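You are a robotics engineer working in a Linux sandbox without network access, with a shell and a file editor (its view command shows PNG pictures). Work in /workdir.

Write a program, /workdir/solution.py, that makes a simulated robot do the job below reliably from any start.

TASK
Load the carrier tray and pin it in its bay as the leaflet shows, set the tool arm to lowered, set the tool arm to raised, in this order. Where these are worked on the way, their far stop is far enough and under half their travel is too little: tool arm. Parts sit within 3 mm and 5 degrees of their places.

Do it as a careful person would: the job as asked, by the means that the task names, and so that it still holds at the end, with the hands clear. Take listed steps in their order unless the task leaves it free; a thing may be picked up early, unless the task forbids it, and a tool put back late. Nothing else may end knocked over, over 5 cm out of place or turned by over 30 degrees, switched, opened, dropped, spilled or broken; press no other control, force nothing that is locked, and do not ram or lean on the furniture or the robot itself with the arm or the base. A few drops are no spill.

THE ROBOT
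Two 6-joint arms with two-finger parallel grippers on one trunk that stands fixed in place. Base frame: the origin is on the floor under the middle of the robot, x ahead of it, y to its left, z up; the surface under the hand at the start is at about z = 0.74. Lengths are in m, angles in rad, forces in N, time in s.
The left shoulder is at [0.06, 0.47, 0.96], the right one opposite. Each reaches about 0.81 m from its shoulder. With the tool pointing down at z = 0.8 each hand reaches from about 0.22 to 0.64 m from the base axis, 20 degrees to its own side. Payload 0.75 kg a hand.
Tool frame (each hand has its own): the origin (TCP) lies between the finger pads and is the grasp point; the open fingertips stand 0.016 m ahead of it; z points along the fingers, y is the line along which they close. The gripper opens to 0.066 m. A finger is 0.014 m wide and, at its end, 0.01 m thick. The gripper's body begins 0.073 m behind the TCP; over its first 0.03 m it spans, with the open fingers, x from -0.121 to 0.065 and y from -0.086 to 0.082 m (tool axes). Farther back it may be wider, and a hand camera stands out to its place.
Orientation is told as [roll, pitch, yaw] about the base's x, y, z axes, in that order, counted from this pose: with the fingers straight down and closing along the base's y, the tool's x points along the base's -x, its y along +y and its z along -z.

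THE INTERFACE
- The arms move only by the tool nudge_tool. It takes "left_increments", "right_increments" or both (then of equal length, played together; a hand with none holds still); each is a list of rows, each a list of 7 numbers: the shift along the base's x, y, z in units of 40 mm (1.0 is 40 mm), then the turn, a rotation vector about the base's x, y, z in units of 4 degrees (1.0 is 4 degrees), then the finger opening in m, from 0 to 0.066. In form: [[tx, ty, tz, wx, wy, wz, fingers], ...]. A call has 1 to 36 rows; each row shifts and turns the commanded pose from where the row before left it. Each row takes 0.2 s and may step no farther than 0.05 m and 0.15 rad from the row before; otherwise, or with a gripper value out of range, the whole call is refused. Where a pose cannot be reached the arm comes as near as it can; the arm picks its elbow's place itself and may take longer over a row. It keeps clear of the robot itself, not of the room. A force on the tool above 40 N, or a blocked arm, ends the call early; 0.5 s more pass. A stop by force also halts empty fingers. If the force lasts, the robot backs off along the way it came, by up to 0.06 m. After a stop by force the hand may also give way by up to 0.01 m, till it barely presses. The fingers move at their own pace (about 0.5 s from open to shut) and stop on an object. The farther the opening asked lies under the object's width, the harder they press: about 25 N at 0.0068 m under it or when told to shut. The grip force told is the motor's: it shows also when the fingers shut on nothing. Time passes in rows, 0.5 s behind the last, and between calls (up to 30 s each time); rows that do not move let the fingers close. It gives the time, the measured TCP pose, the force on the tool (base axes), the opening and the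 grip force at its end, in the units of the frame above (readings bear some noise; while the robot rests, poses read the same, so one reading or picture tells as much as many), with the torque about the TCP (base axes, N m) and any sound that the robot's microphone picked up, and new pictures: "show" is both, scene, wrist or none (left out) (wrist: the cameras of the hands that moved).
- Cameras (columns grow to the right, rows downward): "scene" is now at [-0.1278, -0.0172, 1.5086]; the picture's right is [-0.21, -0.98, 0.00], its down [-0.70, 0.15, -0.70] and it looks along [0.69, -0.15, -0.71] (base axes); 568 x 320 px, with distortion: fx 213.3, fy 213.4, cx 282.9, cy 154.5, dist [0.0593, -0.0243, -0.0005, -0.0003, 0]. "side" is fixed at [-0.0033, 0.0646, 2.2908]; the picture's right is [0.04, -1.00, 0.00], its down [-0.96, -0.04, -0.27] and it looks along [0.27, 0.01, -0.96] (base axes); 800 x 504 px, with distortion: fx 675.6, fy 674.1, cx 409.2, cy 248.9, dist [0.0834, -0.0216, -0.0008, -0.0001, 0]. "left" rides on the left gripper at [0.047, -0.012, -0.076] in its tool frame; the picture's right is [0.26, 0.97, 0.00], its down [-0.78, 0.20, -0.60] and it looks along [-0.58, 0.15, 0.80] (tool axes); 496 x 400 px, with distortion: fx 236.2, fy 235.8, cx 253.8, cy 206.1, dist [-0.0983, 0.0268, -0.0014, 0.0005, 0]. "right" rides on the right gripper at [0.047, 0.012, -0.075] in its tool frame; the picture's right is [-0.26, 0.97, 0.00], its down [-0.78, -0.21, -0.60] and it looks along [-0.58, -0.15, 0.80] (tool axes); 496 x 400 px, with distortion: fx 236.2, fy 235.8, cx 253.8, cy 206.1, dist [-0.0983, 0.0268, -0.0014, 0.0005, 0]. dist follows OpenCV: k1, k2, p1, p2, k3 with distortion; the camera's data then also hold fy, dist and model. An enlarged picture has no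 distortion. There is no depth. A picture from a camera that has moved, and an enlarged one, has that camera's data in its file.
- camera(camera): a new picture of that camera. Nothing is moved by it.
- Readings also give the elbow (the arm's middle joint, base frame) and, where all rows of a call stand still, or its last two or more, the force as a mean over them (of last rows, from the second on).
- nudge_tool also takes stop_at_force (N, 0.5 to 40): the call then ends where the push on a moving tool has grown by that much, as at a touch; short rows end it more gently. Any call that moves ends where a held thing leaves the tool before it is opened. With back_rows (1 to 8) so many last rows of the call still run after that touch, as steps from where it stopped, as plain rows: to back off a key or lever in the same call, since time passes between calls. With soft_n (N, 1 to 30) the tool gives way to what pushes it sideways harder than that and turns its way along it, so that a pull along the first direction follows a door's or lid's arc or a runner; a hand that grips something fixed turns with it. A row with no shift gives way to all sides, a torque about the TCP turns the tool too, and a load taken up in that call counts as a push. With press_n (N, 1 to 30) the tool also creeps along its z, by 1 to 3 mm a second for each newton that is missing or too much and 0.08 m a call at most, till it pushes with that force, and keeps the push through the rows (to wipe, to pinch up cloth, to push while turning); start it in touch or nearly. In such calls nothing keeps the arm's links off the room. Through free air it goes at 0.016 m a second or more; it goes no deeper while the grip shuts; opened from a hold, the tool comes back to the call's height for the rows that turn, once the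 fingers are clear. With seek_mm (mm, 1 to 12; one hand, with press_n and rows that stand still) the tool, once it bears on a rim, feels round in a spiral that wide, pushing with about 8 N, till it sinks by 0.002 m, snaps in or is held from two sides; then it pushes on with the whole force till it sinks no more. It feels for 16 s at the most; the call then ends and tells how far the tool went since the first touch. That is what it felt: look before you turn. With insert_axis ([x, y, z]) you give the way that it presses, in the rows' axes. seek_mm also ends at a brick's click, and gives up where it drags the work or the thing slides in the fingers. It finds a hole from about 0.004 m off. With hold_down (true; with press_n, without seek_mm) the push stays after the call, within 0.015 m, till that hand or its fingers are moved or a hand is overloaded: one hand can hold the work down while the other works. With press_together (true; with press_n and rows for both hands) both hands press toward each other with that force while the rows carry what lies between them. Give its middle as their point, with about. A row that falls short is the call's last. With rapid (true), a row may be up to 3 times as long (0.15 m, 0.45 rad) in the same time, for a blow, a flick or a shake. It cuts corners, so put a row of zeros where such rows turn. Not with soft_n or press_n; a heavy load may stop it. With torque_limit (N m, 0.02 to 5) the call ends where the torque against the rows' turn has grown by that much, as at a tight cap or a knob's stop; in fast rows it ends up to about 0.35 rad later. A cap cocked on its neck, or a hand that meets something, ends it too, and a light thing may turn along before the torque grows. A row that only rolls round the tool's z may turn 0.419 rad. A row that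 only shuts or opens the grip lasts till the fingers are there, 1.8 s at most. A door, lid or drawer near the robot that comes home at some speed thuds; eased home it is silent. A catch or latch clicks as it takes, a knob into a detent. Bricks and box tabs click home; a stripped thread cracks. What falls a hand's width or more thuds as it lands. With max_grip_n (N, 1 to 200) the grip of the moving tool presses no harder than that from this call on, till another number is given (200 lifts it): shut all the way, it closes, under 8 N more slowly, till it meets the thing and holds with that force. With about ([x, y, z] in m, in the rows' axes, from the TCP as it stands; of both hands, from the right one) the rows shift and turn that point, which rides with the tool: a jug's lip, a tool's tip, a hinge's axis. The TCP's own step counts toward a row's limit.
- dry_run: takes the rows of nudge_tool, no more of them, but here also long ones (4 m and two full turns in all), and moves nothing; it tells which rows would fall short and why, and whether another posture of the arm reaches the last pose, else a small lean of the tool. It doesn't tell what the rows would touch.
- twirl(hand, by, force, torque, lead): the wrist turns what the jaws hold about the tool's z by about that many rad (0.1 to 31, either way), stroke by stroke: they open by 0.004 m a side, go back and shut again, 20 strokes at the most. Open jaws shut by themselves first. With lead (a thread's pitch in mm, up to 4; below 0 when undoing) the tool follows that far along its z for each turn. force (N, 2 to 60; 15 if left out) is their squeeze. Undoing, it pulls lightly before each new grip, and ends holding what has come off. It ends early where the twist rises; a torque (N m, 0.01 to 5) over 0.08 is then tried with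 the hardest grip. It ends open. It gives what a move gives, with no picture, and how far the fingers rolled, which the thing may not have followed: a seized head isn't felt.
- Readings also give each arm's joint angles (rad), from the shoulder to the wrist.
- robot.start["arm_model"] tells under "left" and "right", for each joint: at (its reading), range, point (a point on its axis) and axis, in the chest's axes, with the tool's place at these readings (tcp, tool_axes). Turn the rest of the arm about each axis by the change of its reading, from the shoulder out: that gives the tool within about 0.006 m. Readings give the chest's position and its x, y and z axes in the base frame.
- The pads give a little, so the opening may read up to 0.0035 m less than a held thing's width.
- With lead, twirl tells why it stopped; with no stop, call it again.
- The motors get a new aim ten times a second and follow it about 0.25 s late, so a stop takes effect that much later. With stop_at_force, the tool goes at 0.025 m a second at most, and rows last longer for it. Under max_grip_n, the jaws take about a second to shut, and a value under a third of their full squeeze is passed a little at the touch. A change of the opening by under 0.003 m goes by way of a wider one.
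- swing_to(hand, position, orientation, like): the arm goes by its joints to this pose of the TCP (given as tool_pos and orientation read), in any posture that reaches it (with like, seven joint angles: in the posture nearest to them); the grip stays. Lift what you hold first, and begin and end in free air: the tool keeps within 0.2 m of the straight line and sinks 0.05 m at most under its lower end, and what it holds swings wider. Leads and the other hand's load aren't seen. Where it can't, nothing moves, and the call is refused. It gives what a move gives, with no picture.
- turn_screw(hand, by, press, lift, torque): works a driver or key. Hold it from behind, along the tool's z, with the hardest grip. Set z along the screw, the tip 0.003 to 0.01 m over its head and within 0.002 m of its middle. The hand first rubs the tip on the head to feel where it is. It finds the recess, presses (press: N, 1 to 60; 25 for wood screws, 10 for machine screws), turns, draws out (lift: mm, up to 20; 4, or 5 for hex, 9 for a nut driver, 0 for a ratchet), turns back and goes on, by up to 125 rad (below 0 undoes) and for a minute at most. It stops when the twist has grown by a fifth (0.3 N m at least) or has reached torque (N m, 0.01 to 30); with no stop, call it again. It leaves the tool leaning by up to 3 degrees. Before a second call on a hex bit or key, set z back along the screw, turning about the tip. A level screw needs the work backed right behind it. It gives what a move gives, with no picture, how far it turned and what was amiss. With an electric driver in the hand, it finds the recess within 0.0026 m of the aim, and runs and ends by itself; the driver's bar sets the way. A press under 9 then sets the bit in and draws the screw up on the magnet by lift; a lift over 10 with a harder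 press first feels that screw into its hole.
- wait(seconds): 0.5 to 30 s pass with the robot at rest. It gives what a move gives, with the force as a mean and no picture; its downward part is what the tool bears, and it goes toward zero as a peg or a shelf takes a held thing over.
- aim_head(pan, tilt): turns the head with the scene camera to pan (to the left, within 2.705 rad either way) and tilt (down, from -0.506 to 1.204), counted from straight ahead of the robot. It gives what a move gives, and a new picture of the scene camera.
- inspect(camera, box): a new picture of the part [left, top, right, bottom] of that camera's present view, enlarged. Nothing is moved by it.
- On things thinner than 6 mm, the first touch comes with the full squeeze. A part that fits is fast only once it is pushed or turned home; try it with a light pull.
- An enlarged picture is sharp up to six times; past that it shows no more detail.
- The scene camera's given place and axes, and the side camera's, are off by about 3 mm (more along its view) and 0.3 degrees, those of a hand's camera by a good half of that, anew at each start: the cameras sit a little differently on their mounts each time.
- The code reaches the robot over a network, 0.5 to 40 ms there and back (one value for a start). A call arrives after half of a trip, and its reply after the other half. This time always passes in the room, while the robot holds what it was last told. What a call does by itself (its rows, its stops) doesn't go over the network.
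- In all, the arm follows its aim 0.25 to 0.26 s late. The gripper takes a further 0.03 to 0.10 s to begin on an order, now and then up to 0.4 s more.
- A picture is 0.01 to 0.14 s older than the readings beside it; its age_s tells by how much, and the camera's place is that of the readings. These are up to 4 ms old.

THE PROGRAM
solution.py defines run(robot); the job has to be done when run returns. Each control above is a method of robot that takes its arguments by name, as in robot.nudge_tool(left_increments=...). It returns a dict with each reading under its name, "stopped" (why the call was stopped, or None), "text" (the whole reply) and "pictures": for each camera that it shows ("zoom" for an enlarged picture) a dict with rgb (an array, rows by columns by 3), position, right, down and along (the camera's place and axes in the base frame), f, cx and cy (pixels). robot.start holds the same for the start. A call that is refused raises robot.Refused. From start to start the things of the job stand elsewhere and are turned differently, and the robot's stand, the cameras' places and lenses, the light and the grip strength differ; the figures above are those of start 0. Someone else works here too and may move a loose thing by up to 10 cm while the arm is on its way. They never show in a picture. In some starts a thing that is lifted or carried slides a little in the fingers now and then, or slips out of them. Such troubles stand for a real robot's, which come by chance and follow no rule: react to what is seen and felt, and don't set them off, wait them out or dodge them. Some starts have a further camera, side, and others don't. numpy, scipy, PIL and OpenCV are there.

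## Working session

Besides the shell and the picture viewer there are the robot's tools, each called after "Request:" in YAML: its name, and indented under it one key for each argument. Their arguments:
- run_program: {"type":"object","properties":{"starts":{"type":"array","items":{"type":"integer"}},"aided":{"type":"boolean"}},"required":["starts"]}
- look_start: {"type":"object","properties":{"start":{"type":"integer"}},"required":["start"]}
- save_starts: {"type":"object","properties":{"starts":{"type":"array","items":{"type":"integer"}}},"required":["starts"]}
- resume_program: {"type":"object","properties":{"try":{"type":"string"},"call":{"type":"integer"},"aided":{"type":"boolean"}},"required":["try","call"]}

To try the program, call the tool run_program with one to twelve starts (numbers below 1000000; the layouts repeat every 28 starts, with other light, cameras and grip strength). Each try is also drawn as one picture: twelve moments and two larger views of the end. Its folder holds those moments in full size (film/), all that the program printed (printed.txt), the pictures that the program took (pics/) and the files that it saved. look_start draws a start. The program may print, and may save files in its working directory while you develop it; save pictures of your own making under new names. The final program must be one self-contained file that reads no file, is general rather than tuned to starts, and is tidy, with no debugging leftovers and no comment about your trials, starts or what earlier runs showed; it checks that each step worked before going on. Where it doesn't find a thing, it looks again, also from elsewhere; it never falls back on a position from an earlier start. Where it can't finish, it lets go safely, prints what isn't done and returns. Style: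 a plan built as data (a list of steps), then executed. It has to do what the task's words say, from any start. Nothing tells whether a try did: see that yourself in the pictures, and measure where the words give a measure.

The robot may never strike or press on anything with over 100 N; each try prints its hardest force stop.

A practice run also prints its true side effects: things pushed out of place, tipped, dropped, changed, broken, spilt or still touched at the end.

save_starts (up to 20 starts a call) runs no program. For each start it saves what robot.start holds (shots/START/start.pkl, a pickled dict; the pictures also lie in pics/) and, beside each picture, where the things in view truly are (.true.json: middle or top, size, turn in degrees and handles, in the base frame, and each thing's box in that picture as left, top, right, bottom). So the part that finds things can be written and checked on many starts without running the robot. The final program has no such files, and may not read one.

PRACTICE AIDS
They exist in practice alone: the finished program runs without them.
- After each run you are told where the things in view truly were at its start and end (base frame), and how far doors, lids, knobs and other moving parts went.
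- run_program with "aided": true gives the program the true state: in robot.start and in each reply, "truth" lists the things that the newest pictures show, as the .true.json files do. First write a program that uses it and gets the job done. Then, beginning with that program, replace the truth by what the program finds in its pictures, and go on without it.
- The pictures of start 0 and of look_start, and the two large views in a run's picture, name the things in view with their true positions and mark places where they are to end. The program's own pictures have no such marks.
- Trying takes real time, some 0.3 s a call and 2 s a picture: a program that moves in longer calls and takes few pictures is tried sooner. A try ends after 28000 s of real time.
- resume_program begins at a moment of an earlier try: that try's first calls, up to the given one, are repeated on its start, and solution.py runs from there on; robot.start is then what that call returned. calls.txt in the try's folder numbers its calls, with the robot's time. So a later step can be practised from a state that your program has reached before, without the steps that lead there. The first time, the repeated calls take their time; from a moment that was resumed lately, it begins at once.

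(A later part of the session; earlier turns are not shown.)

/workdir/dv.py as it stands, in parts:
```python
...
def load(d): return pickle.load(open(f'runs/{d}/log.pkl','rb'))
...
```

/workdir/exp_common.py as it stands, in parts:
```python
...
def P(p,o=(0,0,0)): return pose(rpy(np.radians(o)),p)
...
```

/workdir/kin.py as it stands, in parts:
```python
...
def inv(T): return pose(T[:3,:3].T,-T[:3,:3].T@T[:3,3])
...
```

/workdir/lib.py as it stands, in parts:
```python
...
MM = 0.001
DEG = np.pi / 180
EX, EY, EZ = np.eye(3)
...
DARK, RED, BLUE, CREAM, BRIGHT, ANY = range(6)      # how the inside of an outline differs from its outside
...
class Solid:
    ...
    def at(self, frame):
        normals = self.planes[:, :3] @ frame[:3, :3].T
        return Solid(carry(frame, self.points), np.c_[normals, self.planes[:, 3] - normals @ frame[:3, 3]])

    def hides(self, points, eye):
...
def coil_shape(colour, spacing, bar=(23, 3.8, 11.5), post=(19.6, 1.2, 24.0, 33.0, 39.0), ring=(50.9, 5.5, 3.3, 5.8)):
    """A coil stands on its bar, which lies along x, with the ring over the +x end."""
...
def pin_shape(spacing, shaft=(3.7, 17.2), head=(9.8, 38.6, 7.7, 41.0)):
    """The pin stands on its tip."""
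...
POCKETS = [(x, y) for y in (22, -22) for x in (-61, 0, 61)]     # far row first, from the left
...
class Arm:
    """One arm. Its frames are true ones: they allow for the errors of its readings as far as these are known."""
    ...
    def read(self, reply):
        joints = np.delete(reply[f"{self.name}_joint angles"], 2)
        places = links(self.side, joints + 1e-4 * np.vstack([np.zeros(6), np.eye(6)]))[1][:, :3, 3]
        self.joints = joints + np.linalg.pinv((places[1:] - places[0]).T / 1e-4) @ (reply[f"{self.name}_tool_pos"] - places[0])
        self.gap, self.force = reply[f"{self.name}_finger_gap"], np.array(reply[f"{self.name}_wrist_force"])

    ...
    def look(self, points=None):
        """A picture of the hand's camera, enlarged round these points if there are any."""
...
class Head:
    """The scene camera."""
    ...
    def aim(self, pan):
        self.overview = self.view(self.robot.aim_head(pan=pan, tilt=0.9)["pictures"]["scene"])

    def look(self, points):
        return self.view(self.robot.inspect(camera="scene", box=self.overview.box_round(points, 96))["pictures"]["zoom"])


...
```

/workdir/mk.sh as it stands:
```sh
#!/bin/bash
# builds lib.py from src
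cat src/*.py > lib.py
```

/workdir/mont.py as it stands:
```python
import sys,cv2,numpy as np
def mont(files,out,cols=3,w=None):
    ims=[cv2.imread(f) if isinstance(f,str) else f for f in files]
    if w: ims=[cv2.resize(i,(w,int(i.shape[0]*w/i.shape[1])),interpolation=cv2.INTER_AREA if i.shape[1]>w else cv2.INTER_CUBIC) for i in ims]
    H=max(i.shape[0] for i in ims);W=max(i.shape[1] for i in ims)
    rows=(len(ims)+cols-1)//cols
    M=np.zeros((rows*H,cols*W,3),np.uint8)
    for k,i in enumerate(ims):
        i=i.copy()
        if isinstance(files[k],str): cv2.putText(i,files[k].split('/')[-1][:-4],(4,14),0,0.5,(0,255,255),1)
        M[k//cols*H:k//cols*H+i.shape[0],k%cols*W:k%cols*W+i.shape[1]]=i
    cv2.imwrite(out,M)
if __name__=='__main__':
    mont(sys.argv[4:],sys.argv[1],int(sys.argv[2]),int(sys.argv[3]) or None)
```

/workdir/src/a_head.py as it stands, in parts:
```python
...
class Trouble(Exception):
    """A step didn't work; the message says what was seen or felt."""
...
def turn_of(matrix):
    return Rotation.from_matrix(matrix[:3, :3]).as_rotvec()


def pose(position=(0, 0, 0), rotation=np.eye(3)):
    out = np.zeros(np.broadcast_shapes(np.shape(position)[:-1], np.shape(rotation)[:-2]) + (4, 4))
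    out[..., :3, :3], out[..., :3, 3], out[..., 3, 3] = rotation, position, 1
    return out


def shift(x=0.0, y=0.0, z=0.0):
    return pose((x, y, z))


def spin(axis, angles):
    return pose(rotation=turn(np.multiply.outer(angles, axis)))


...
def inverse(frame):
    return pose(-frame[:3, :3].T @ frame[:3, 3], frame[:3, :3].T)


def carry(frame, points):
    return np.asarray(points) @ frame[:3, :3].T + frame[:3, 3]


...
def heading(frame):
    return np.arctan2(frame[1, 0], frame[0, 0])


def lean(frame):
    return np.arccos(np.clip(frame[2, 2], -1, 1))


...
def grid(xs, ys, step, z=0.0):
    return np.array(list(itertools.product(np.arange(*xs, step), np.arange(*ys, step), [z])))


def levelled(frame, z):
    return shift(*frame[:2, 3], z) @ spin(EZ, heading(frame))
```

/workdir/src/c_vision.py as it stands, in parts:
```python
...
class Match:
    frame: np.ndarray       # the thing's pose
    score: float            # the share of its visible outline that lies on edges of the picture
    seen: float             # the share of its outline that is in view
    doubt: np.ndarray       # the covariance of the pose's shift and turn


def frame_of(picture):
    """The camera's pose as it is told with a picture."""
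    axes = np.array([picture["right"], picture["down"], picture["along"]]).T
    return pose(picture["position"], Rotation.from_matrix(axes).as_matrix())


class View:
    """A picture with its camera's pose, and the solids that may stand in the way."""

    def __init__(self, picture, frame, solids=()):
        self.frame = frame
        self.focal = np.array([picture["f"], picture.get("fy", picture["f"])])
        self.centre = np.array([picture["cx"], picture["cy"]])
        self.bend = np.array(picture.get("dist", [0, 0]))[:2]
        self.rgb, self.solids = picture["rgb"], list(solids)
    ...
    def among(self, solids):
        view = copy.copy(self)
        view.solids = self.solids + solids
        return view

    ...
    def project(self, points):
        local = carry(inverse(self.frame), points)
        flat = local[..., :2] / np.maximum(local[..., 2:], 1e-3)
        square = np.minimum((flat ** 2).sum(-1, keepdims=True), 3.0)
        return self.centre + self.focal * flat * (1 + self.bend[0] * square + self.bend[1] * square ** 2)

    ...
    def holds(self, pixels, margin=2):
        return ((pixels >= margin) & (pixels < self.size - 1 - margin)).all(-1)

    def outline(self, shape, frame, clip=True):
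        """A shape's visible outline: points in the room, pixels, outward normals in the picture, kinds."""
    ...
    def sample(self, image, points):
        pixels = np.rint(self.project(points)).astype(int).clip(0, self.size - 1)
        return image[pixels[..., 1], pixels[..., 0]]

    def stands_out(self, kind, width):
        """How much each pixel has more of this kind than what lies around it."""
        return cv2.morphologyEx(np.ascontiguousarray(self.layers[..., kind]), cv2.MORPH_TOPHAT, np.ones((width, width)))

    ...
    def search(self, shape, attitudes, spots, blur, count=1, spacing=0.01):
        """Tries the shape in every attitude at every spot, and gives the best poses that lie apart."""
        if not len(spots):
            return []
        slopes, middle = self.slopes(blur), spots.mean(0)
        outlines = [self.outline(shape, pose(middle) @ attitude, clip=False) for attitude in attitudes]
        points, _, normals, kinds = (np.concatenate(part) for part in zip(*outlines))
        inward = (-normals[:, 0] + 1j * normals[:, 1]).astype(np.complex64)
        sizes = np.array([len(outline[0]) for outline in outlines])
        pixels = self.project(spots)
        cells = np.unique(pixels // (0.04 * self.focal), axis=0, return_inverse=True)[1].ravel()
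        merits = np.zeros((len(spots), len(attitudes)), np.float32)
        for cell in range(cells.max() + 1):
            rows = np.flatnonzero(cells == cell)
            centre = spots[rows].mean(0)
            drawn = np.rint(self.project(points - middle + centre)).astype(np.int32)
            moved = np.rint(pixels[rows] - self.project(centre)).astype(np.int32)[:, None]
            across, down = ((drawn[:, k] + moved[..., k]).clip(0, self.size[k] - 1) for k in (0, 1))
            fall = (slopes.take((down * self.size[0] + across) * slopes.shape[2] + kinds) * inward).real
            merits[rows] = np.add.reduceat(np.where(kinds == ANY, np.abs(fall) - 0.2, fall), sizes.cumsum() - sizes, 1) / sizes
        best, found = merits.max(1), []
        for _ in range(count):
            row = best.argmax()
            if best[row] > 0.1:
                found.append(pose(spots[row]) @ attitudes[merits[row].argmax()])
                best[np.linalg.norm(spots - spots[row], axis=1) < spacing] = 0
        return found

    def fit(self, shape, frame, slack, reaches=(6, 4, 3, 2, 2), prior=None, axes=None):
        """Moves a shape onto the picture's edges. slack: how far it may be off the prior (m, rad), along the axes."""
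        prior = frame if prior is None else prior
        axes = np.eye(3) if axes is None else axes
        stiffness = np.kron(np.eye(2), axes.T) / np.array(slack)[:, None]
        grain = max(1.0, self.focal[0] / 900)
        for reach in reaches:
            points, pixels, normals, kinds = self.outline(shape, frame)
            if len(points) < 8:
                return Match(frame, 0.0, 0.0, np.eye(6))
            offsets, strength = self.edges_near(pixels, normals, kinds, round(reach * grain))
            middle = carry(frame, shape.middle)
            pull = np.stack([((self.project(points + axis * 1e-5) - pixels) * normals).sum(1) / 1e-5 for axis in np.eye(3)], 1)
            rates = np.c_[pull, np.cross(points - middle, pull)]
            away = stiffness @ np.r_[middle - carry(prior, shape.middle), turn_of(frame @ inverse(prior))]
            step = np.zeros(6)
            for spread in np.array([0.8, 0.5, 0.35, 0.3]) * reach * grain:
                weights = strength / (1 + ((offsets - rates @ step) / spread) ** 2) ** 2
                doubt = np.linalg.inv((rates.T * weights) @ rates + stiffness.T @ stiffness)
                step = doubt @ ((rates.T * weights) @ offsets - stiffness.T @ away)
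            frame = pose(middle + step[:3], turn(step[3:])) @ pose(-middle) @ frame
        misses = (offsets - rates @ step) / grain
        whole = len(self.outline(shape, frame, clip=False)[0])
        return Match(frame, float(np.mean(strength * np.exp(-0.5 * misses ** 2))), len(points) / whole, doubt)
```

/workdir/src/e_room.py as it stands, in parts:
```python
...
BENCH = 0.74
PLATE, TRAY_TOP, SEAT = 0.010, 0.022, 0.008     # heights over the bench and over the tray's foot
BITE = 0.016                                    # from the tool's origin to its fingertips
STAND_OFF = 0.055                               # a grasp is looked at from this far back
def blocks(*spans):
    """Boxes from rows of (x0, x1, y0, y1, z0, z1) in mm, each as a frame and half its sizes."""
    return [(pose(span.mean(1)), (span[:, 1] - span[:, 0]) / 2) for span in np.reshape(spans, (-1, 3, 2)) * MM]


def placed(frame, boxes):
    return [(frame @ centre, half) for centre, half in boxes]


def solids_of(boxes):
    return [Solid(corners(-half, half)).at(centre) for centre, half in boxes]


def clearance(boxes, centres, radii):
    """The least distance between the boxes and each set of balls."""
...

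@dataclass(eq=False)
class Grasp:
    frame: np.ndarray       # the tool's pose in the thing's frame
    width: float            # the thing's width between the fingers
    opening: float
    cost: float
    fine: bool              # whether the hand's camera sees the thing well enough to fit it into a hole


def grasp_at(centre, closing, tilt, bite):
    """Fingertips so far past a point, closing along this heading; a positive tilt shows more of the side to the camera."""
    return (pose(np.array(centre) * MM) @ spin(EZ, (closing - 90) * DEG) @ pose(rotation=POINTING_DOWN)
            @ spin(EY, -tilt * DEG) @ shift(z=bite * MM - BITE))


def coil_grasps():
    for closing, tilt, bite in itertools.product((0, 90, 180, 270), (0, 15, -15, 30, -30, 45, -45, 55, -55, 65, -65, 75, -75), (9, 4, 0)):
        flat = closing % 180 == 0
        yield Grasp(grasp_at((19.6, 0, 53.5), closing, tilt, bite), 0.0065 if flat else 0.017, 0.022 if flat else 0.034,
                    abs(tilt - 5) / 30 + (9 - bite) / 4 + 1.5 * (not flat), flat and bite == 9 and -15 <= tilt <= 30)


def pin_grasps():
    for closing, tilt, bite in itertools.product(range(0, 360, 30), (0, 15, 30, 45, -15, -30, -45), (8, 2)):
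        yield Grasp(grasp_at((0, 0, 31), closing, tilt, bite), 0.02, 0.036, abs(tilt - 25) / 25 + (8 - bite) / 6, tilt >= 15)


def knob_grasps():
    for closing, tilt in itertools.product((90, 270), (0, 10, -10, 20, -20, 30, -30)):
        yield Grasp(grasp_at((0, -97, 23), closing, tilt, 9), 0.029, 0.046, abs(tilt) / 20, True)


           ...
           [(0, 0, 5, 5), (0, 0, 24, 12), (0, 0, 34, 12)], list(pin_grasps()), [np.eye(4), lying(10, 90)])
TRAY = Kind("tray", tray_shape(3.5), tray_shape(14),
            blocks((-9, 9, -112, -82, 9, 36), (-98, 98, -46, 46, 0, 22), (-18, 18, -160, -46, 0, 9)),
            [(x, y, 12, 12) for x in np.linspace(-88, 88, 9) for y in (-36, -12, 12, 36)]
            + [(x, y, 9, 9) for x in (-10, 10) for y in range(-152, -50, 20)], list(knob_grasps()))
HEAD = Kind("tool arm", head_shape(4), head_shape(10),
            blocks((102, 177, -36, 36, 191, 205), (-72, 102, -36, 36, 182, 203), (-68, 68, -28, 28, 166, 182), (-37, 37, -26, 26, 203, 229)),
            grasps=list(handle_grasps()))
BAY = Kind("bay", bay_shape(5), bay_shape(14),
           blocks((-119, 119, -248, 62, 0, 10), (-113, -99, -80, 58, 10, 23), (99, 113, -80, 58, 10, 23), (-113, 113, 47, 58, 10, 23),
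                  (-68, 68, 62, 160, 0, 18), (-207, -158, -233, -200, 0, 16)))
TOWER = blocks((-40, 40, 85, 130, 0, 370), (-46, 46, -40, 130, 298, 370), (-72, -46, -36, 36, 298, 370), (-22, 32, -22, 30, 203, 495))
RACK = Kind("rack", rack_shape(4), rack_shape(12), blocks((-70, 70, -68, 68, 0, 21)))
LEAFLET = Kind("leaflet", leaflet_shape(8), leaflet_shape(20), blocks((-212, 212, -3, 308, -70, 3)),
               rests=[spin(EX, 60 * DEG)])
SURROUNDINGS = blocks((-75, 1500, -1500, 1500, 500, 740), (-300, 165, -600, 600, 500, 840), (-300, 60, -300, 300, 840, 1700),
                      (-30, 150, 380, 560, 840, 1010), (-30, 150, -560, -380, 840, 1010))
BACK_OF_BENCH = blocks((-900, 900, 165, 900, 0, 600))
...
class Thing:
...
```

View /workdir/pics/m.png

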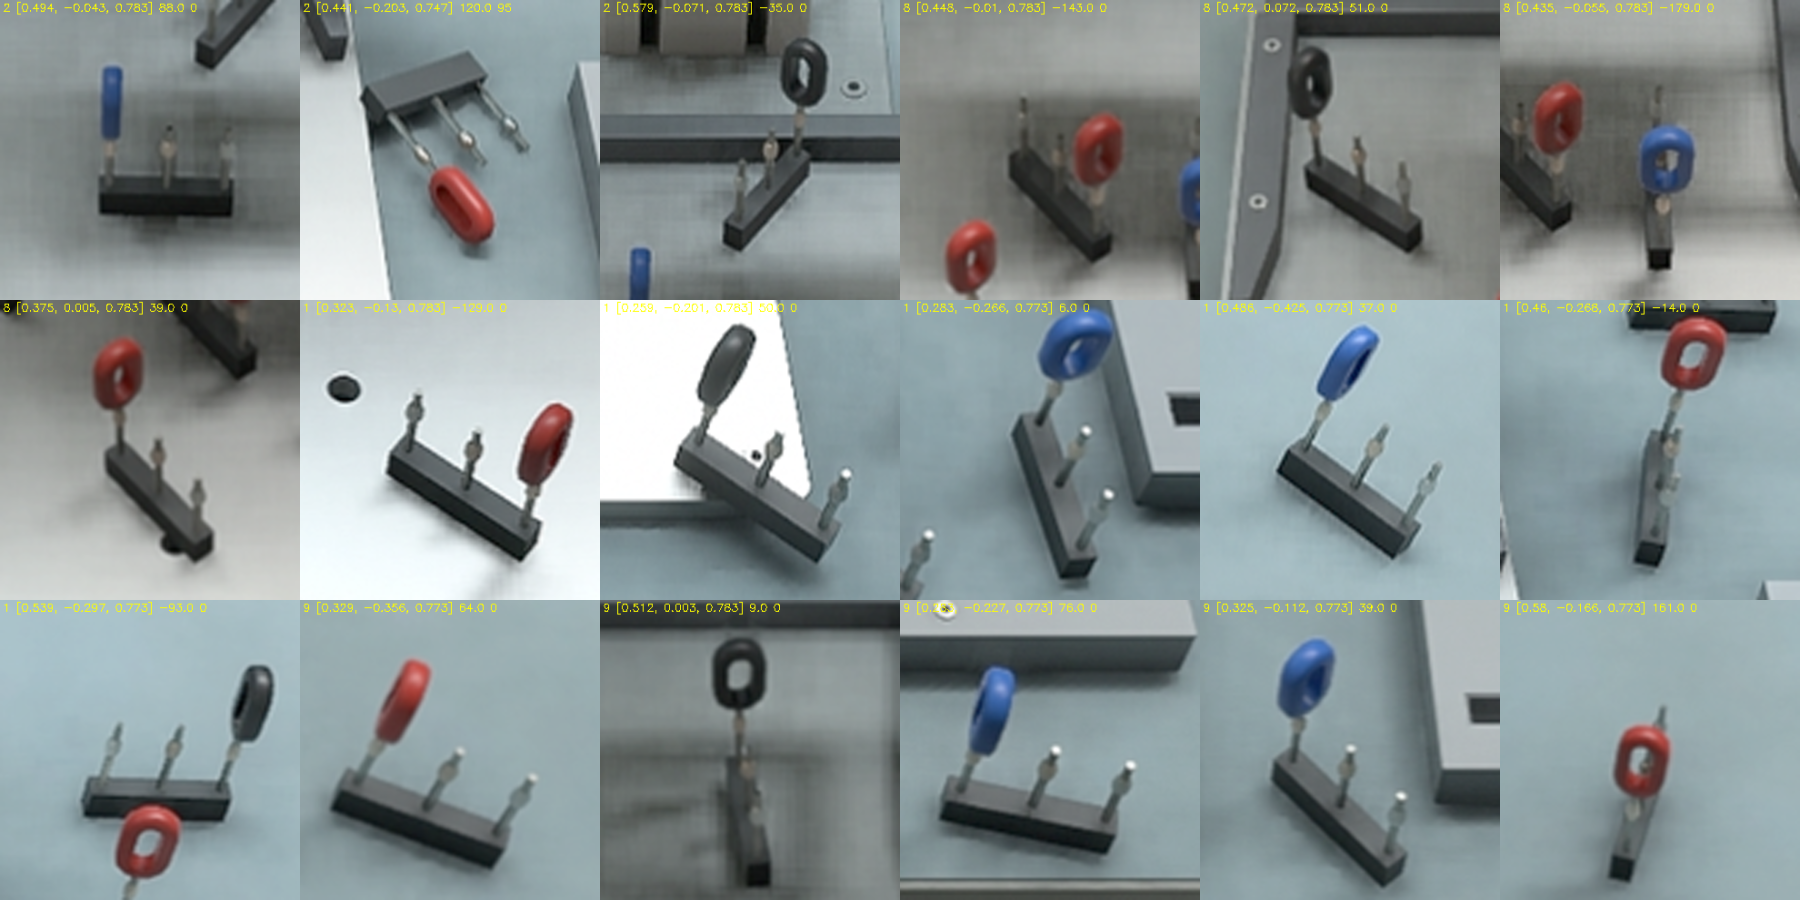

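```bash
cd /workdir; python3 - <<'E'
p='src/c_vision.py'; s=open(p).read()
old=s[s.index("        best, found = merits.max(1), []"):s.index("    def fit(self")]
s=s.replace(old,'''        found, axes = [], np.array(attitudes)[:, :3, :3]
        while len(found) < count and merits.max() > 0.1:
            row, column = np.unravel_index(merits.argmax(), merits.shape)
            found.append(pose(spots[row]) @ attitudes[column])
            alike = (axes * axes[column]).sum((1, 2)) > 1 + 2 * np.cos(20 * DEG)
            merits[np.ix_(np.linalg.norm(spots - spots[row], axis=1) < spacing, alike)] = 0
        return found

''')
open(p,'w').write(s)

p='src/e_room.py'; s=open(p).read()
old=s[s.index("@dataclass(eq=False)\nclass Kind:"):s.index("TRAY = Kind(")]
s=s.replace(old,'''@dataclass(eq=False)
class Kind:
    name: str
    shape: Shape            # for measuring
    sketch: Shape           # fewer points, for searching
    boxes: list             # what it fills
    balls: list = ()        # (x, y, z, radius) in mm: what it fills while it is carried
    grasps: list = ()
    marks: list = ()        # points that tell whether it is in its place; the first lies in its most striking part
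    rests: list = ()        # the ways in which it can stand or lie on a level surface, each in all its headings


def resting(mark, height, angle, step=8):
    """A thing that is tipped by an angle and raised by a height, in all headings round one of its points."""
    rest = shift(z=height * MM) @ spin(EX, angle * DEG)
    return spin(EZ, np.arange(0, 360, step) * DEG) @ pose(carry(rest, mark) * (-1, -1, 0)) @ rest


COIL_BALLS = [(x, 0, z, 7) for x in (-18, -6, 6, 18) for z in (7, 20, 35)] + [(19.6, 0, 56, 11)]
COIL_MARKS = np.array([(0, 0, 6), (-23, 0, 0), (23, 0, 0), (19.6, 0, 51)]) * MM
RING = np.array([(19.6, y, z) for y in (-5.5, 5.5) for z in (46, 51, 56)] + [(19.6, y, 60.5) for y in (-3.9, 0, 3.9)]) * MM
COILS = {colour: Kind(f"{name} coil", coil_shape(colour, 2), coil_shape(ANY, 4.5),
                      blocks((16, 23, -9, 9, 36, 66), (-23, 23, -4, 4, 0, 40)), COIL_BALLS, list(coil_grasps()), COIL_MARKS,
                      [resting(COIL_MARKS[0], *way) for way in ((0, 0), (3.8, 85), (3.8, -85))])
         for colour, name in ((RED, "red"), (DARK, "black"), (BLUE, "blue"))}
PIN_MARKS = np.array([(0, 0, 31), (0, 0, 0)]) * MM
PIN = Kind("pin", pin_shape(1.5), pin_shape(3), blocks((-10, 10, -10, 10, 17, 41), (-4, 4, -4, 4, 0, 17)),
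           [(0, 0, 5, 5), (0, 0, 24, 12), (0, 0, 34, 12)], list(pin_grasps()), PIN_MARKS,
           [resting(PIN_MARKS[0], 0, 0, 360), resting(PIN_MARKS[0], 10, 90)])
''')
s=s.replace('''for y in range(-152, -50, 20)], list(knob_grasps()))''','''for y in range(-152, -50, 20)], list(knob_grasps()),
            np.array([(0, -142, 0), (-98, 46, 0), (98, 46, 0)]) * MM)''')
s=s.replace('''blocks((-212, 212, -3, 308, -70, 3)),
               rests=[spin(EX, 60 * DEG)])''','''blocks((-212, 212, -3, 308, -70, 3)))''')
s=s.replace('''    frame: np.ndarray

    @property
    def boxes(self):
        return placed(self.frame, self.kind.boxes)
''','''    frame: np.ndarray
    score: float = 1.0
    checked: bool = False       # whether a hand's camera has seen it

    @property
    def boxes(self):
        return placed(self.frame, self.kind.boxes)

    @property
    def corners(self):
        return np.vstack([carry(centre, corners(-half, half)) for centre, half in self.boxes])

    @property
    def doubtful(self):
        return not self.checked and (self.score < 0.72 or lean(self.frame) > 0.3)

    def off(self, frame):
        """How far it lies from this pose."""
        return np.linalg.norm(carry(self.frame, self.kind.marks) - carry(frame, self.kind.marks), axis=1).max()
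''')
open(p,'w').write(s)
E
cat > src/f_know.py <<'E'


# ---------------------------------------------------------------- what is known of the room

LEVEL = (0.02, 0.02, 0.003, 0.02, 0.02, 0.2)        # slack of a thing that stands on a known surface
FREE = (0.03, 0.03, 0.03, 0.15, 0.15, 0.15)
NEAR = (0.004, 0.004, 0.004, 0.05, 0.05, 0.08)
BROAD, NARROW = (10, 8, 6, 4, 3, 2, 2), (5, 3, 2, 2)
HEAD_ERRORS = np.r_[[0.004] * 3, [0.006] * 3]
ARM_ERRORS = np.r_[0.025, 0.02, 0.02, [0.055] * 3, [0.008] * 3, [0.002] * 3, [0.0035] * 3]
RING_MARKS = [(x, y) for y in (195.6, 138.7) for x in (-119.0, -43.5, 32.2)]    # on the leaflet, pocket by pocket
HOLE = shift(y=-0.142)


def colour_at(view, points):
    layers = np.median(view.sample(view.layers, points), axis=0)
    return RED if layers[RED] > 0.2 else BLUE if layers[BLUE] > 0.25 else DARK


def seat(pocket, turned=False):
    """A coil's pose in a pocket, in the tray's frame."""
    return shift(*np.array(POCKETS[pocket]) * MM, SEAT) @ spin(EZ, np.pi * turned)


@dataclass
class Sighting:
    """A landmark as one of the cameras saw it."""
    eye: object
    state: np.ndarray       # what the camera's pose is reckoned from
    thing: Thing
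    seen: np.ndarray        # the landmark's pose in the camera's frame
    weights: np.ndarray

    def misfit(self, errors, frame):
        expected, middle = inverse(self.eye.camera(self.state, errors)) @ frame, self.thing.kind.shape.middle
        return self.weights @ np.r_[carry(expected, middle) - carry(self.seen, middle), turn_of(expected @ inverse(self.seen))]


class Room:
    def __init__(self, robot):
        self.head, self.arms = Head(robot), [Arm(robot, "left"), Arm(robot, "right")]
        self.bay = self.rack = self.leaflet = self.tool_arm = self.tray = None
        self.parts = []         # the coils and the pin
        self.order = []         # for each pocket, the kind of coil and its pose in the tray's frame
        self.voids = []         # places where a part was looked for in vain
        self.sightings = []

    def things(self, without):
        return [thing for thing in (self.bay, self.rack, self.leaflet, self.tool_arm, self.tray, *self.parts)
                if thing and thing not in without]

    def boxes(self, *without):
        """All that an arm has to keep clear of."""
        fixed = SURROUNDINGS + placed(self.bay.frame, TOWER + BACK_OF_BENCH)
        return fixed + [box for thing in self.things(without) for box in thing.boxes]

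    def screens(self, *without):
        """All that may hide something from a camera. The bay's plate lies under the things and is left out."""
        solids = [solid.at(thing.frame) for thing in self.things(without)
                  for solid in thing.kind.shape.solids[thing is self.bay:]]
        return solids + (solids_of(placed(self.bay.frame, TOWER)) if self.bay else [])

    def on_surface(self, spots):
        """The spots, each set on top of what lies there: the bench, the bay's plate, the rack or the tray."""
        spots = np.c_[spots[:, :2], np.full(len(spots), BENCH)]
        for centre, half in (self.bay.boxes[0], self.rack.boxes[0], self.tray.boxes[1]):
            inside = (np.abs(carry(inverse(centre), spots)[:, :2]) < half[:2]).all(1)
            spots[inside, 2] = centre[2, 3] + half[2]
        return spots

    def riders(self):
        """The parts that are in the tray."""
        return [part for part in self.parts if clearance(self.tray.boxes[1:2], part.frame[None, :3, 3], 0) < 0.002]

    def move_tray(self, frame):
        for part in self.riders():
            part.frame = frame @ inverse(self.tray.frame) @ part.frame
        self.tray.frame = frame

    # -- the cameras' errors

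    def note(self, eye, state, view, thing, match):
        camera = eye.camera(state, eye.errors)
        axes = np.kron(np.eye(2), camera[:3, :3].T)
        doubt = 4 * axes @ match.doubt @ axes.T + np.diag(np.repeat([0.0006, 0.0035], 3) ** 2)
        self.sightings.append(Sighting(eye, state, thing, inverse(camera) @ match.frame, np.linalg.inv(np.linalg.cholesky(doubt))))

    def adjust(self):
        """Finds the errors of the arms and cameras, and the landmarks' places, that best explain all sightings."""
        eyes, landmarks = [self.head, *self.arms], list(dict.fromkeys(sighting.thing for sighting in self.sightings))
        scales = np.r_[HEAD_ERRORS, ARM_ERRORS, ARM_ERRORS, np.tile([0.05, 0.05, 0.2], len(landmarks))]

        def unpack(values):
            *errors, moves = np.split(values * scales, (6, 21, 36))
            return dict(zip(eyes, errors)), {thing: thing.frame @ shift(x, y) @ spin(EZ, angle)
                                             for thing, (x, y, angle) in zip(landmarks, moves.reshape(-1, 3))}

        def misfits(values):
            errors, frames = unpack(values)
            return np.concatenate([values] + [each.misfit(errors[each.eye], frames[each.thing]) for each in self.sightings])

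        start = np.r_[np.concatenate([eye.errors for eye in eyes]), np.zeros(3 * len(landmarks))] / scales
        errors, frames = unpack(least_squares(misfits, start, loss="soft_l1", f_scale=2.5, ftol=1e-3, max_nfev=12).x)
        for eye in eyes:
            eye.errors = errors[eye]
        for thing in landmarks:
            thing.frame = frames[thing]

    # -- large things, by the scene camera

    def locate(self, kind, attitudes, spots):
        """Searches the overview for a thing and measures it in an enlarged picture. None if it isn't seen."""
        overview = self.head.overview
        frames = overview.search(kind.sketch, attitudes, spots, 1.0, 6, 0.03)
        for rough in sorted((overview.fit(kind.sketch, frame, LEVEL, (3, 2, 2)) for frame in frames), key=lambda m: -m.score)[:3]:
            thing = Thing(kind, rough.frame)
            view = self.head.look(thing.middle + 1.15 * (thing.corners - thing.middle)).among(self.screens(self.tray, *self.parts))
            match = view.fit(kind.shape, rough.frame, LEVEL, BROAD[2:])
            if match.score > 0.55 and match.seen > 0.5:
                thing.frame = match.frame
                return thing, view
        return None, None

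    def landmark(self, kind, attitudes, spots):
        thing, view = self.locate(kind, attitudes, spots)
        if thing:
            self.note(self.head, self.head.told, view, thing, view.fit(kind.shape, thing.frame, FREE, NARROW))
            thing.frame = levelled(thing.frame, BENCH)
        return thing

    def find_fixtures(self):
        self.bay = self.bay or self.landmark(BAY, spin(EZ, np.arange(-110, -69, 5) * DEG), grid((0.35, 0.75), (-0.35, 0.35), 0.005, BENCH))
        if not self.bay:
            raise Trouble("the bay isn't in sight")
        self.rack = self.rack or self.landmark(RACK, spin(EZ, heading(self.bay.frame) + np.arange(-10, 11, 5) * DEG),
                                               grid((0.22, 0.7), (-0.6, 0.6), 0.004, BENCH))
        self.tool_arm = Thing(HEAD, self.bay.frame)
        if not self.rack:
            raise Trouble("the rack isn't in sight")

    def read_leaflet(self):
        attitudes = spin(EZ, np.arange(-126, -53, 4) * DEG) @ spin(EX, 60 * DEG)
        self.leaflet, view = self.locate(LEAFLET, attitudes, grid((0.45, 0.85), (-0.65, 0.65), 0.006, BENCH))
        if not self.leaflet:
            raise Trouble("the leaflet isn't in sight")

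        def patch(x, y):
            return carry(self.leaflet.frame, np.array([(x + a, y + b, 0) for a in (-3, 0, 3) for b in (-14, -12, 12, 14)]) * MM)

        order = []
        for pocket, (x, y) in enumerate(RING_MARKS):
            ends = [patch(x, y), patch(x - 49, y)]
            lights = [np.median(view.sample(view.layers[..., BRIGHT], end)) for end in ends]
            if abs(lights[0] - lights[1]) < 0.2:
                raise Trouble("a ring on the leaflet can't be made out")
            turned = lights[1] < lights[0]
            order.append((COILS[colour_at(view, ends[int(turned)])], seat(pocket, turned)))
        self.order = order

    def find_tray(self):
        spots = grid((0.2, 0.72), (-0.6, 0.7), 0.007, BENCH + 0.003)
        overview = self.head.overview
        cream = cv2.dilate(overview.stands_out(CREAM, 61), np.ones((5, 5)))
        tray, view = self.locate(TRAY, spin(EZ, np.arange(0, 360, 6) * DEG), spots[overview.sample(cream, spots + TRAY_TOP * EZ) > 0.12])
        if not tray:
            raise Trouble("the tray isn't in sight")
        on_plate = clearance(self.bay.boxes[:1], carry(tray.frame, [[(0, -0.02, 0)]]), 0)[0] < 0.002
        level = BENCH + PLATE * on_plate
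        frame = view.fit(TRAY.shape, tray.frame, LEVEL, BROAD[2:], prior=levelled(tray.frame, level)).frame
        self.tray = self.tray or Thing(TRAY, frame)
        self.move_tray(levelled(frame, level))
        return view

    # -- coils and pin

    def identify(self, view, kind, frame, slack):
        """Fits a part near this pose; a coil's kind is told by the colour of its ring."""
        rough = view.fit(kind.sketch, frame, slack, (4, 3, 2))
        kind = kind if kind is PIN else COILS[colour_at(view, carry(rough.frame, RING))]
        match = view.fit(kind.shape, rough.frame, slack, (3, 2, 2), prior=frame)
        whole = len(view.among([]).outline(kind.shape, match.frame, clip=False)[0])
        return Thing(kind, match.frame, match.score * min(1.0, match.seen * whole / min(60, 0.7 * whole)))

    def candidates(self, view, spots):
        """All that looks like a coil or the pin, on these spots or in the tray's pockets."""
        spots, found = self.on_surface(spots), []
        spots = spots[view.holds(view.project(spots))]
        if not len(spots):
            return found
        view = view.among(self.screens(*self.parts))
        scale = view.focal[0] / np.linalg.norm(np.median(spots, axis=0) - view.frame[:3, 3]) * MM       # pixels a mm
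        for kind, layer, width, count in ((COILS[DARK], DARK, 22, 14), (PIN, RED, 45, 3)):
            striking = cv2.GaussianBlur(view.stands_out(layer, int(width * scale) | 1), (0, 0), 1.5 * scale)
            for attitudes in kind.rests:
                likely = spots[view.sample(striking, spots + carry(attitudes[0], kind.marks[0])) > 0.22]
                slack = (0.01, 0.01, 0.003, 0.03, 0.03, 0.2) if lean(attitudes[0]) < 0.1 else (0.01, 0.01, 0.006, 0.15, 0.15, 0.2)
                found += [self.identify(view, kind, frame, slack)
                          for frame in view.search(kind.sketch, attitudes, likely, 1.7 * scale, count, 0.012)]
        sockets = [(COILS[DARK], seat(pocket, turned)) for pocket in range(len(POCKETS)) for turned in (False, True)]
        for kind, local in sockets + [(PIN, HOLE @ shift(z=PIN_SEAT))]:
            frame = self.tray.frame @ local
            if np.linalg.norm((spots - frame[:3, 3])[:, :2], axis=1).min() < 0.01:
                found.append(self.identify(view, kind, frame, (0.002, 0.002, 0.005, 0.08, 0.08, 0.05)))
        return found

    def lacking(self, parts):
        """The kinds of part that the job needs beyond these."""
        needed = [kind for kind, _ in self.order] + [PIN]
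        return [kind for kind in set(needed) if sum(part.kind is kind for part in parts) < needed.count(kind)]

    def adopt(self, found, eye, kept=()):
        """Takes the best finds for the parts, leaving out those that merely read the same edges in another way."""
        def merit(part):
            voids = sum(np.linalg.norm(part.middle - void) < 0.012 for void in self.voids)
            return part.score + 0.1 * (lean(part.frame) < 0.3) + 0.2 * part.checked - 0.1 * voids * part.doubtful

        self.parts = list(kept)
        for part in sorted(found, key=merit, reverse=True):
            if merit(part) < 0.55 or (part.kind not in self.lacking(self.parts) and part.score < 0.8):
                continue
            points = carry(part.frame, part.kind.sketch.outline(carry(inverse(part.frame), eye))[0])
            solids = solids_of([(centre, half + 0.0015) for other in self.parts for centre, half in other.boxes])
            if np.mean(np.any([solid.hides(eye + 1.3 * (points - eye), eye) for solid in solids], axis=0)) < 0.45:
                self.parts.append(part)

    def survey(self, pan=0.0):
        """Finds the tray and the parts with the scene camera. The arms have to be out of its way."""
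        self.head.aim(pan)
        self.find_tray()
        spots = grid((0.18, 0.74), (-0.66, 0.62), 0.0025, BENCH)
        local = carry(inverse(self.bay.frame), spots)
        spots = spots[(local[:, 1] > BENCH_FRONT) & (local[:, 1] < 0.16)]
        tiles = np.floor((spots[:, :2] - spots[:, :2].min(0)) / (0.24, 0.33))
        found = []
        for tile in np.unique(tiles, axis=0):
            within = spots[(tiles == tile).all(1)]
            low, high = within.min(0) - (0.03, 0.03, 0), within.max(0) + (0.03, 0.03, 0.06)
            view = self.head.look(corners(low, high))
            found += self.candidates(view, within)
            for part in self.parts:
                if part.checked and np.linalg.norm((within - part.middle)[:, :2], axis=1).min() < 0.002:
                    match = view.among(self.screens(part)).fit(part.kind.shape, part.frame, NEAR, NARROW)
                    if match.seen < 0.25 or (match.score > 0.55 and part.off(match.frame) < 0.006):
                        found.append(part)
        self.adopt(found, view.frame[:3, 3])

    def revise(self, view, point, radius):
        """Takes the parts round a point from a picture of a hand's camera."""
        spots = point + grid((-radius, radius), (-radius, radius), 0.0025)
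        found = [part for part in self.candidates(view, spots[np.linalg.norm(spots - point, axis=1) < radius]) if part.score > 0.58]
        for part in found:
            part.checked = True
        kept = [part for part in self.parts if np.linalg.norm((carry(part.frame, part.kind.marks[0]) - point)[:2]) > radius
                or not view.holds(view.project(part.middle))]
        self.adopt(found, view.frame[:3, 3], kept)
E
python3 - <<'E'
p='/workdir/src/e_room.py'; s=open(p).read()
s=s.replace('''PLATE, TRAY_TOP, SEAT = 0.010, 0.022, 0.008     # heights over the bench and over the tray's foot
''','''BENCH_FRONT = -0.3                              # along the bay's y
PLATE = 0.010                                   # the bay's plate over the bench
TRAY_TOP, TONGUE, SEAT, PIN_SEAT = 0.022, 0.009, 0.008, -0.008      # heights over the tray's foot
''')
open(p,'w').write(s)
E
cat > t17.py <<'E'
from dv import *
import time,sys,ld
class Fake:
    def __init__(s,n):
        s.start=ld.start(n); s.P=[e for e in load(f'006_start{n}') if e['kind']=='pic']
        s.T=list({(t['name'],tuple(t['centre'])):t for e in s.P for t in e['truth'] or []}.values())
    def aim_head(s,**k): return dict(pictures=dict(scene=s.P[0]['pic']))
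    def inspect(s,camera,box):
        box=np.array(box); 
        def ov(b): return np.prod(np.maximum(np.minimum(b[2:],box[2:])-np.maximum(b[:2],box[:2]),0))/np.prod(b[2:]-b[:2])**.3
        e=max(s.P[1:],key=lambda e:ov(np.array(e['box']))); print('   box',box,e['tag']) if s.v else 0
        return dict(pictures=dict(zoom=e['pic']))
for n in (0,1,2,7,8,9):
    r=Fake(n); r.v=n==0; R=Room(r); t0=time.time(); R.head.aim(0)
    try:
        R.find_fixtures(); R.read_leaflet(); print(n,[(k.name[:3],int(heading(f)>1)) for k,f in R.order],round(time.time()-t0,1)); R.survey()
    except Trouble as e: print(n,e); continue
    print(round(time.time()-t0,1),R.tray.frame[:3,3],(inverse(R.bay.frame)@R.rack.frame)[:3,3]*1000)
    for p in R.parts:
        c=carry(p.frame,[0,0,.033 if p.kind is not PIN else .0205]); t=min(r.T,key=lambda t:np.linalg.norm(c-t['centre']))
        print('  ',p.kind.name,round(p.score,2),'lean',round(lean(p.frame)/DEG),t.get('tilt'),t['name'],(c-t['centre'])*1000,round((heading(p.frame)/DEG-t.get('yaw',0)+180)%360-180))
E
./mk.sh; timeout 560 python3 t17.py
```

```text
   box [193 117 343 202] tile
   box [297 150 393 204] tile
   box [130  53 273 133] leaflet
0 [('red', 0), ('bla', 0), ('blu', 0), ('blu', 0), ('red', 0), ('bla', 0)] 3.9
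   box [170 134 266 188] tile
   box [349 141 487 218] tile
   box [267 143 394 215] tile
   box [171 143 298 215] tile
   box [ 90 143 219 216] tile
   box [341 105 452 167] tile
   box [274 109 370 163] tile
   box [195 109 291 163] tile
   box [125 108 225 164] tile
34.6 [0.42 0.29 0.74] [ 260.42 -162.5     0.  ]
   red coil 0.86 lean 1 0 sample coil [ 1.18  8.12 -1.29] 1
   black coil 0.86 lean 1 0 sample coil [ 1.18  5.86 -0.64] 0
   pin 0.73 lean 1 0 index pin [1.99 3.64 0.17] 147
   black coil 0.76 lean 107 0 sample coil [230.79 -77.61 -41.2 ] -120
   blue coil 0.51 lean 1 0 sample coil [318.97  38.35   0.4 ] -164
   blue coil 0.47 lean 0 0 sample coil [319.51   8.22   0.13] 15
   red coil 0.56 lean 110 0 carrier tray [210.55 -46.2  -15.73] -133
1 [('red', 0), ('bla', 0), ('blu', 0), ('blu', 0), ('red', 0), ('bla', 0)] 3.6
34.9 [0.48 0.12 0.74] [ 260.17 -157.87    0.  ]
   blue coil 0.92 lean 1 0 sample coil [ 2.37 -8.93  1.23] 0
   blue coil 0.88 lean 2 0 sample coil [ 1.22 -7.98  1.72] -1
   red coil 0.82 lean 1 0 sample coil [ 1.87 -7.13 -0.28] 0
   black coil 0.6 lean 1 0 sample coil [ -0.25  -5.86 -10.6 ] 0
   black coil 0.7 lean 97 0 sample coil [ 24.96 -51.94 -28.47] 90
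2 [('red', 0), ('bla', 0), ('blu', 0), ('blu', 0), ('red', 0), ('bla', 0)] 3.9
34.9 [0.45 0.22 0.74] [ 260.46 -158.82    0.  ]
   black coil 0.91 lean 2 0 sample coil [ 3.62 -8.35 -0.22] 0
   blue coil 0.86 lean 0 0 sample coil [ 3.35 -6.36 -0.71] 0
   black coil 0.86 lean 1 0 sample coil [ 2.23 -7.61  1.57] 0
   red coil 0.85 lean 1 0 sample coil [ 2.85 -9.45  0.13] 0
   blue coil 0.64 lean 0 0 sample coil [ 0.46 -7.72 -0.18] -1
   red coil 0.49 lean 2 0 carrier tray [ 205.18 -112.73   15.09] 150
7 [('red', 0), ('bla', 0), ('blu', 0), ('blu', 0), ('red', 0), ('bla', 0)] 3.6
33.0 [0.47 0.35 0.74] [ 260.69 -161.62    0.  ]
   red coil 0.9 lean 1 0 sample coil [-0.38 -2.4  -0.42] 0
   black coil 0.89 lean 2 0 sample coil [-0.45 -4.45  0.76] 1
   blue coil 0.84 lean 2 0 sample coil [-0.15 -3.19  0.74] 1
   red coil 0.84 lean 2 0 sample coil [-0.64 -2.68  1.43] 0
   pin 0.82 lean 1 0 index pin [ 0.25 -1.61 -0.99] 169
   black coil 0.61 lean 2 84 sample coil [13.39 69.39 35.97] 43
   blue coil 0.67 lean 90 84 sample coil [-2.35 -2.21 -0.18] 0
8 [('red', 0), ('bla', 0), ('blu', 0), ('blu', 0), ('red', 0), ('bla', 0)] 3.5
30.7 [0.41 0.35 0.74] [ 260.85 -161.27    0.  ]
   blue coil 0.92 lean 0 0 sample coil [ 1.27 -3.75 -0.99] -1
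   black coil 0.89 lean 2 0 sample coil [ 1.01 -4.77 -0.22] 0
   black coil 0.89 lean 1 0 sample coil [-0.55 -2.68  0.98] 0
   red coil 0.83 lean 1 0 sample coil [ 0.15 -3.39 -0.34] 0
   blue coil 0.49 lean 1 0 sample coil [  75.47 -224.73   -0.12] -16
9 [('red', 0), ('bla', 0), ('blu', 0), ('blu', 0), ('red', 0), ('bla', 0)] 2.7
27.2 [0.51 0.41 0.74] [ 260.47 -159.77    0.  ]
   red coil 0.89 lean 1 0 sample coil [-3.85  0.06 -1.9 ] 0
   blue coil 0.87 lean 1 0 sample coil [-3.31  0.25 -1.29] 0
   red coil 0.75 lean 2 0 sample coil [-4.61  1.44  0.09] 0
   black coil 0.68 lean 1 0 sample coil [-5.28  3.77  0.72] -9
   black coil 0.59 lean 0 0 sample coil [ 22.33 -50.01   0.08] -11
   pin 0.58 lean 89 90 index pin [ 0.83 -7.25  1.47] -51
   blue coil 0.48 lean 2 0 sample coil [ 130.41 -173.89    1.02] -66
```

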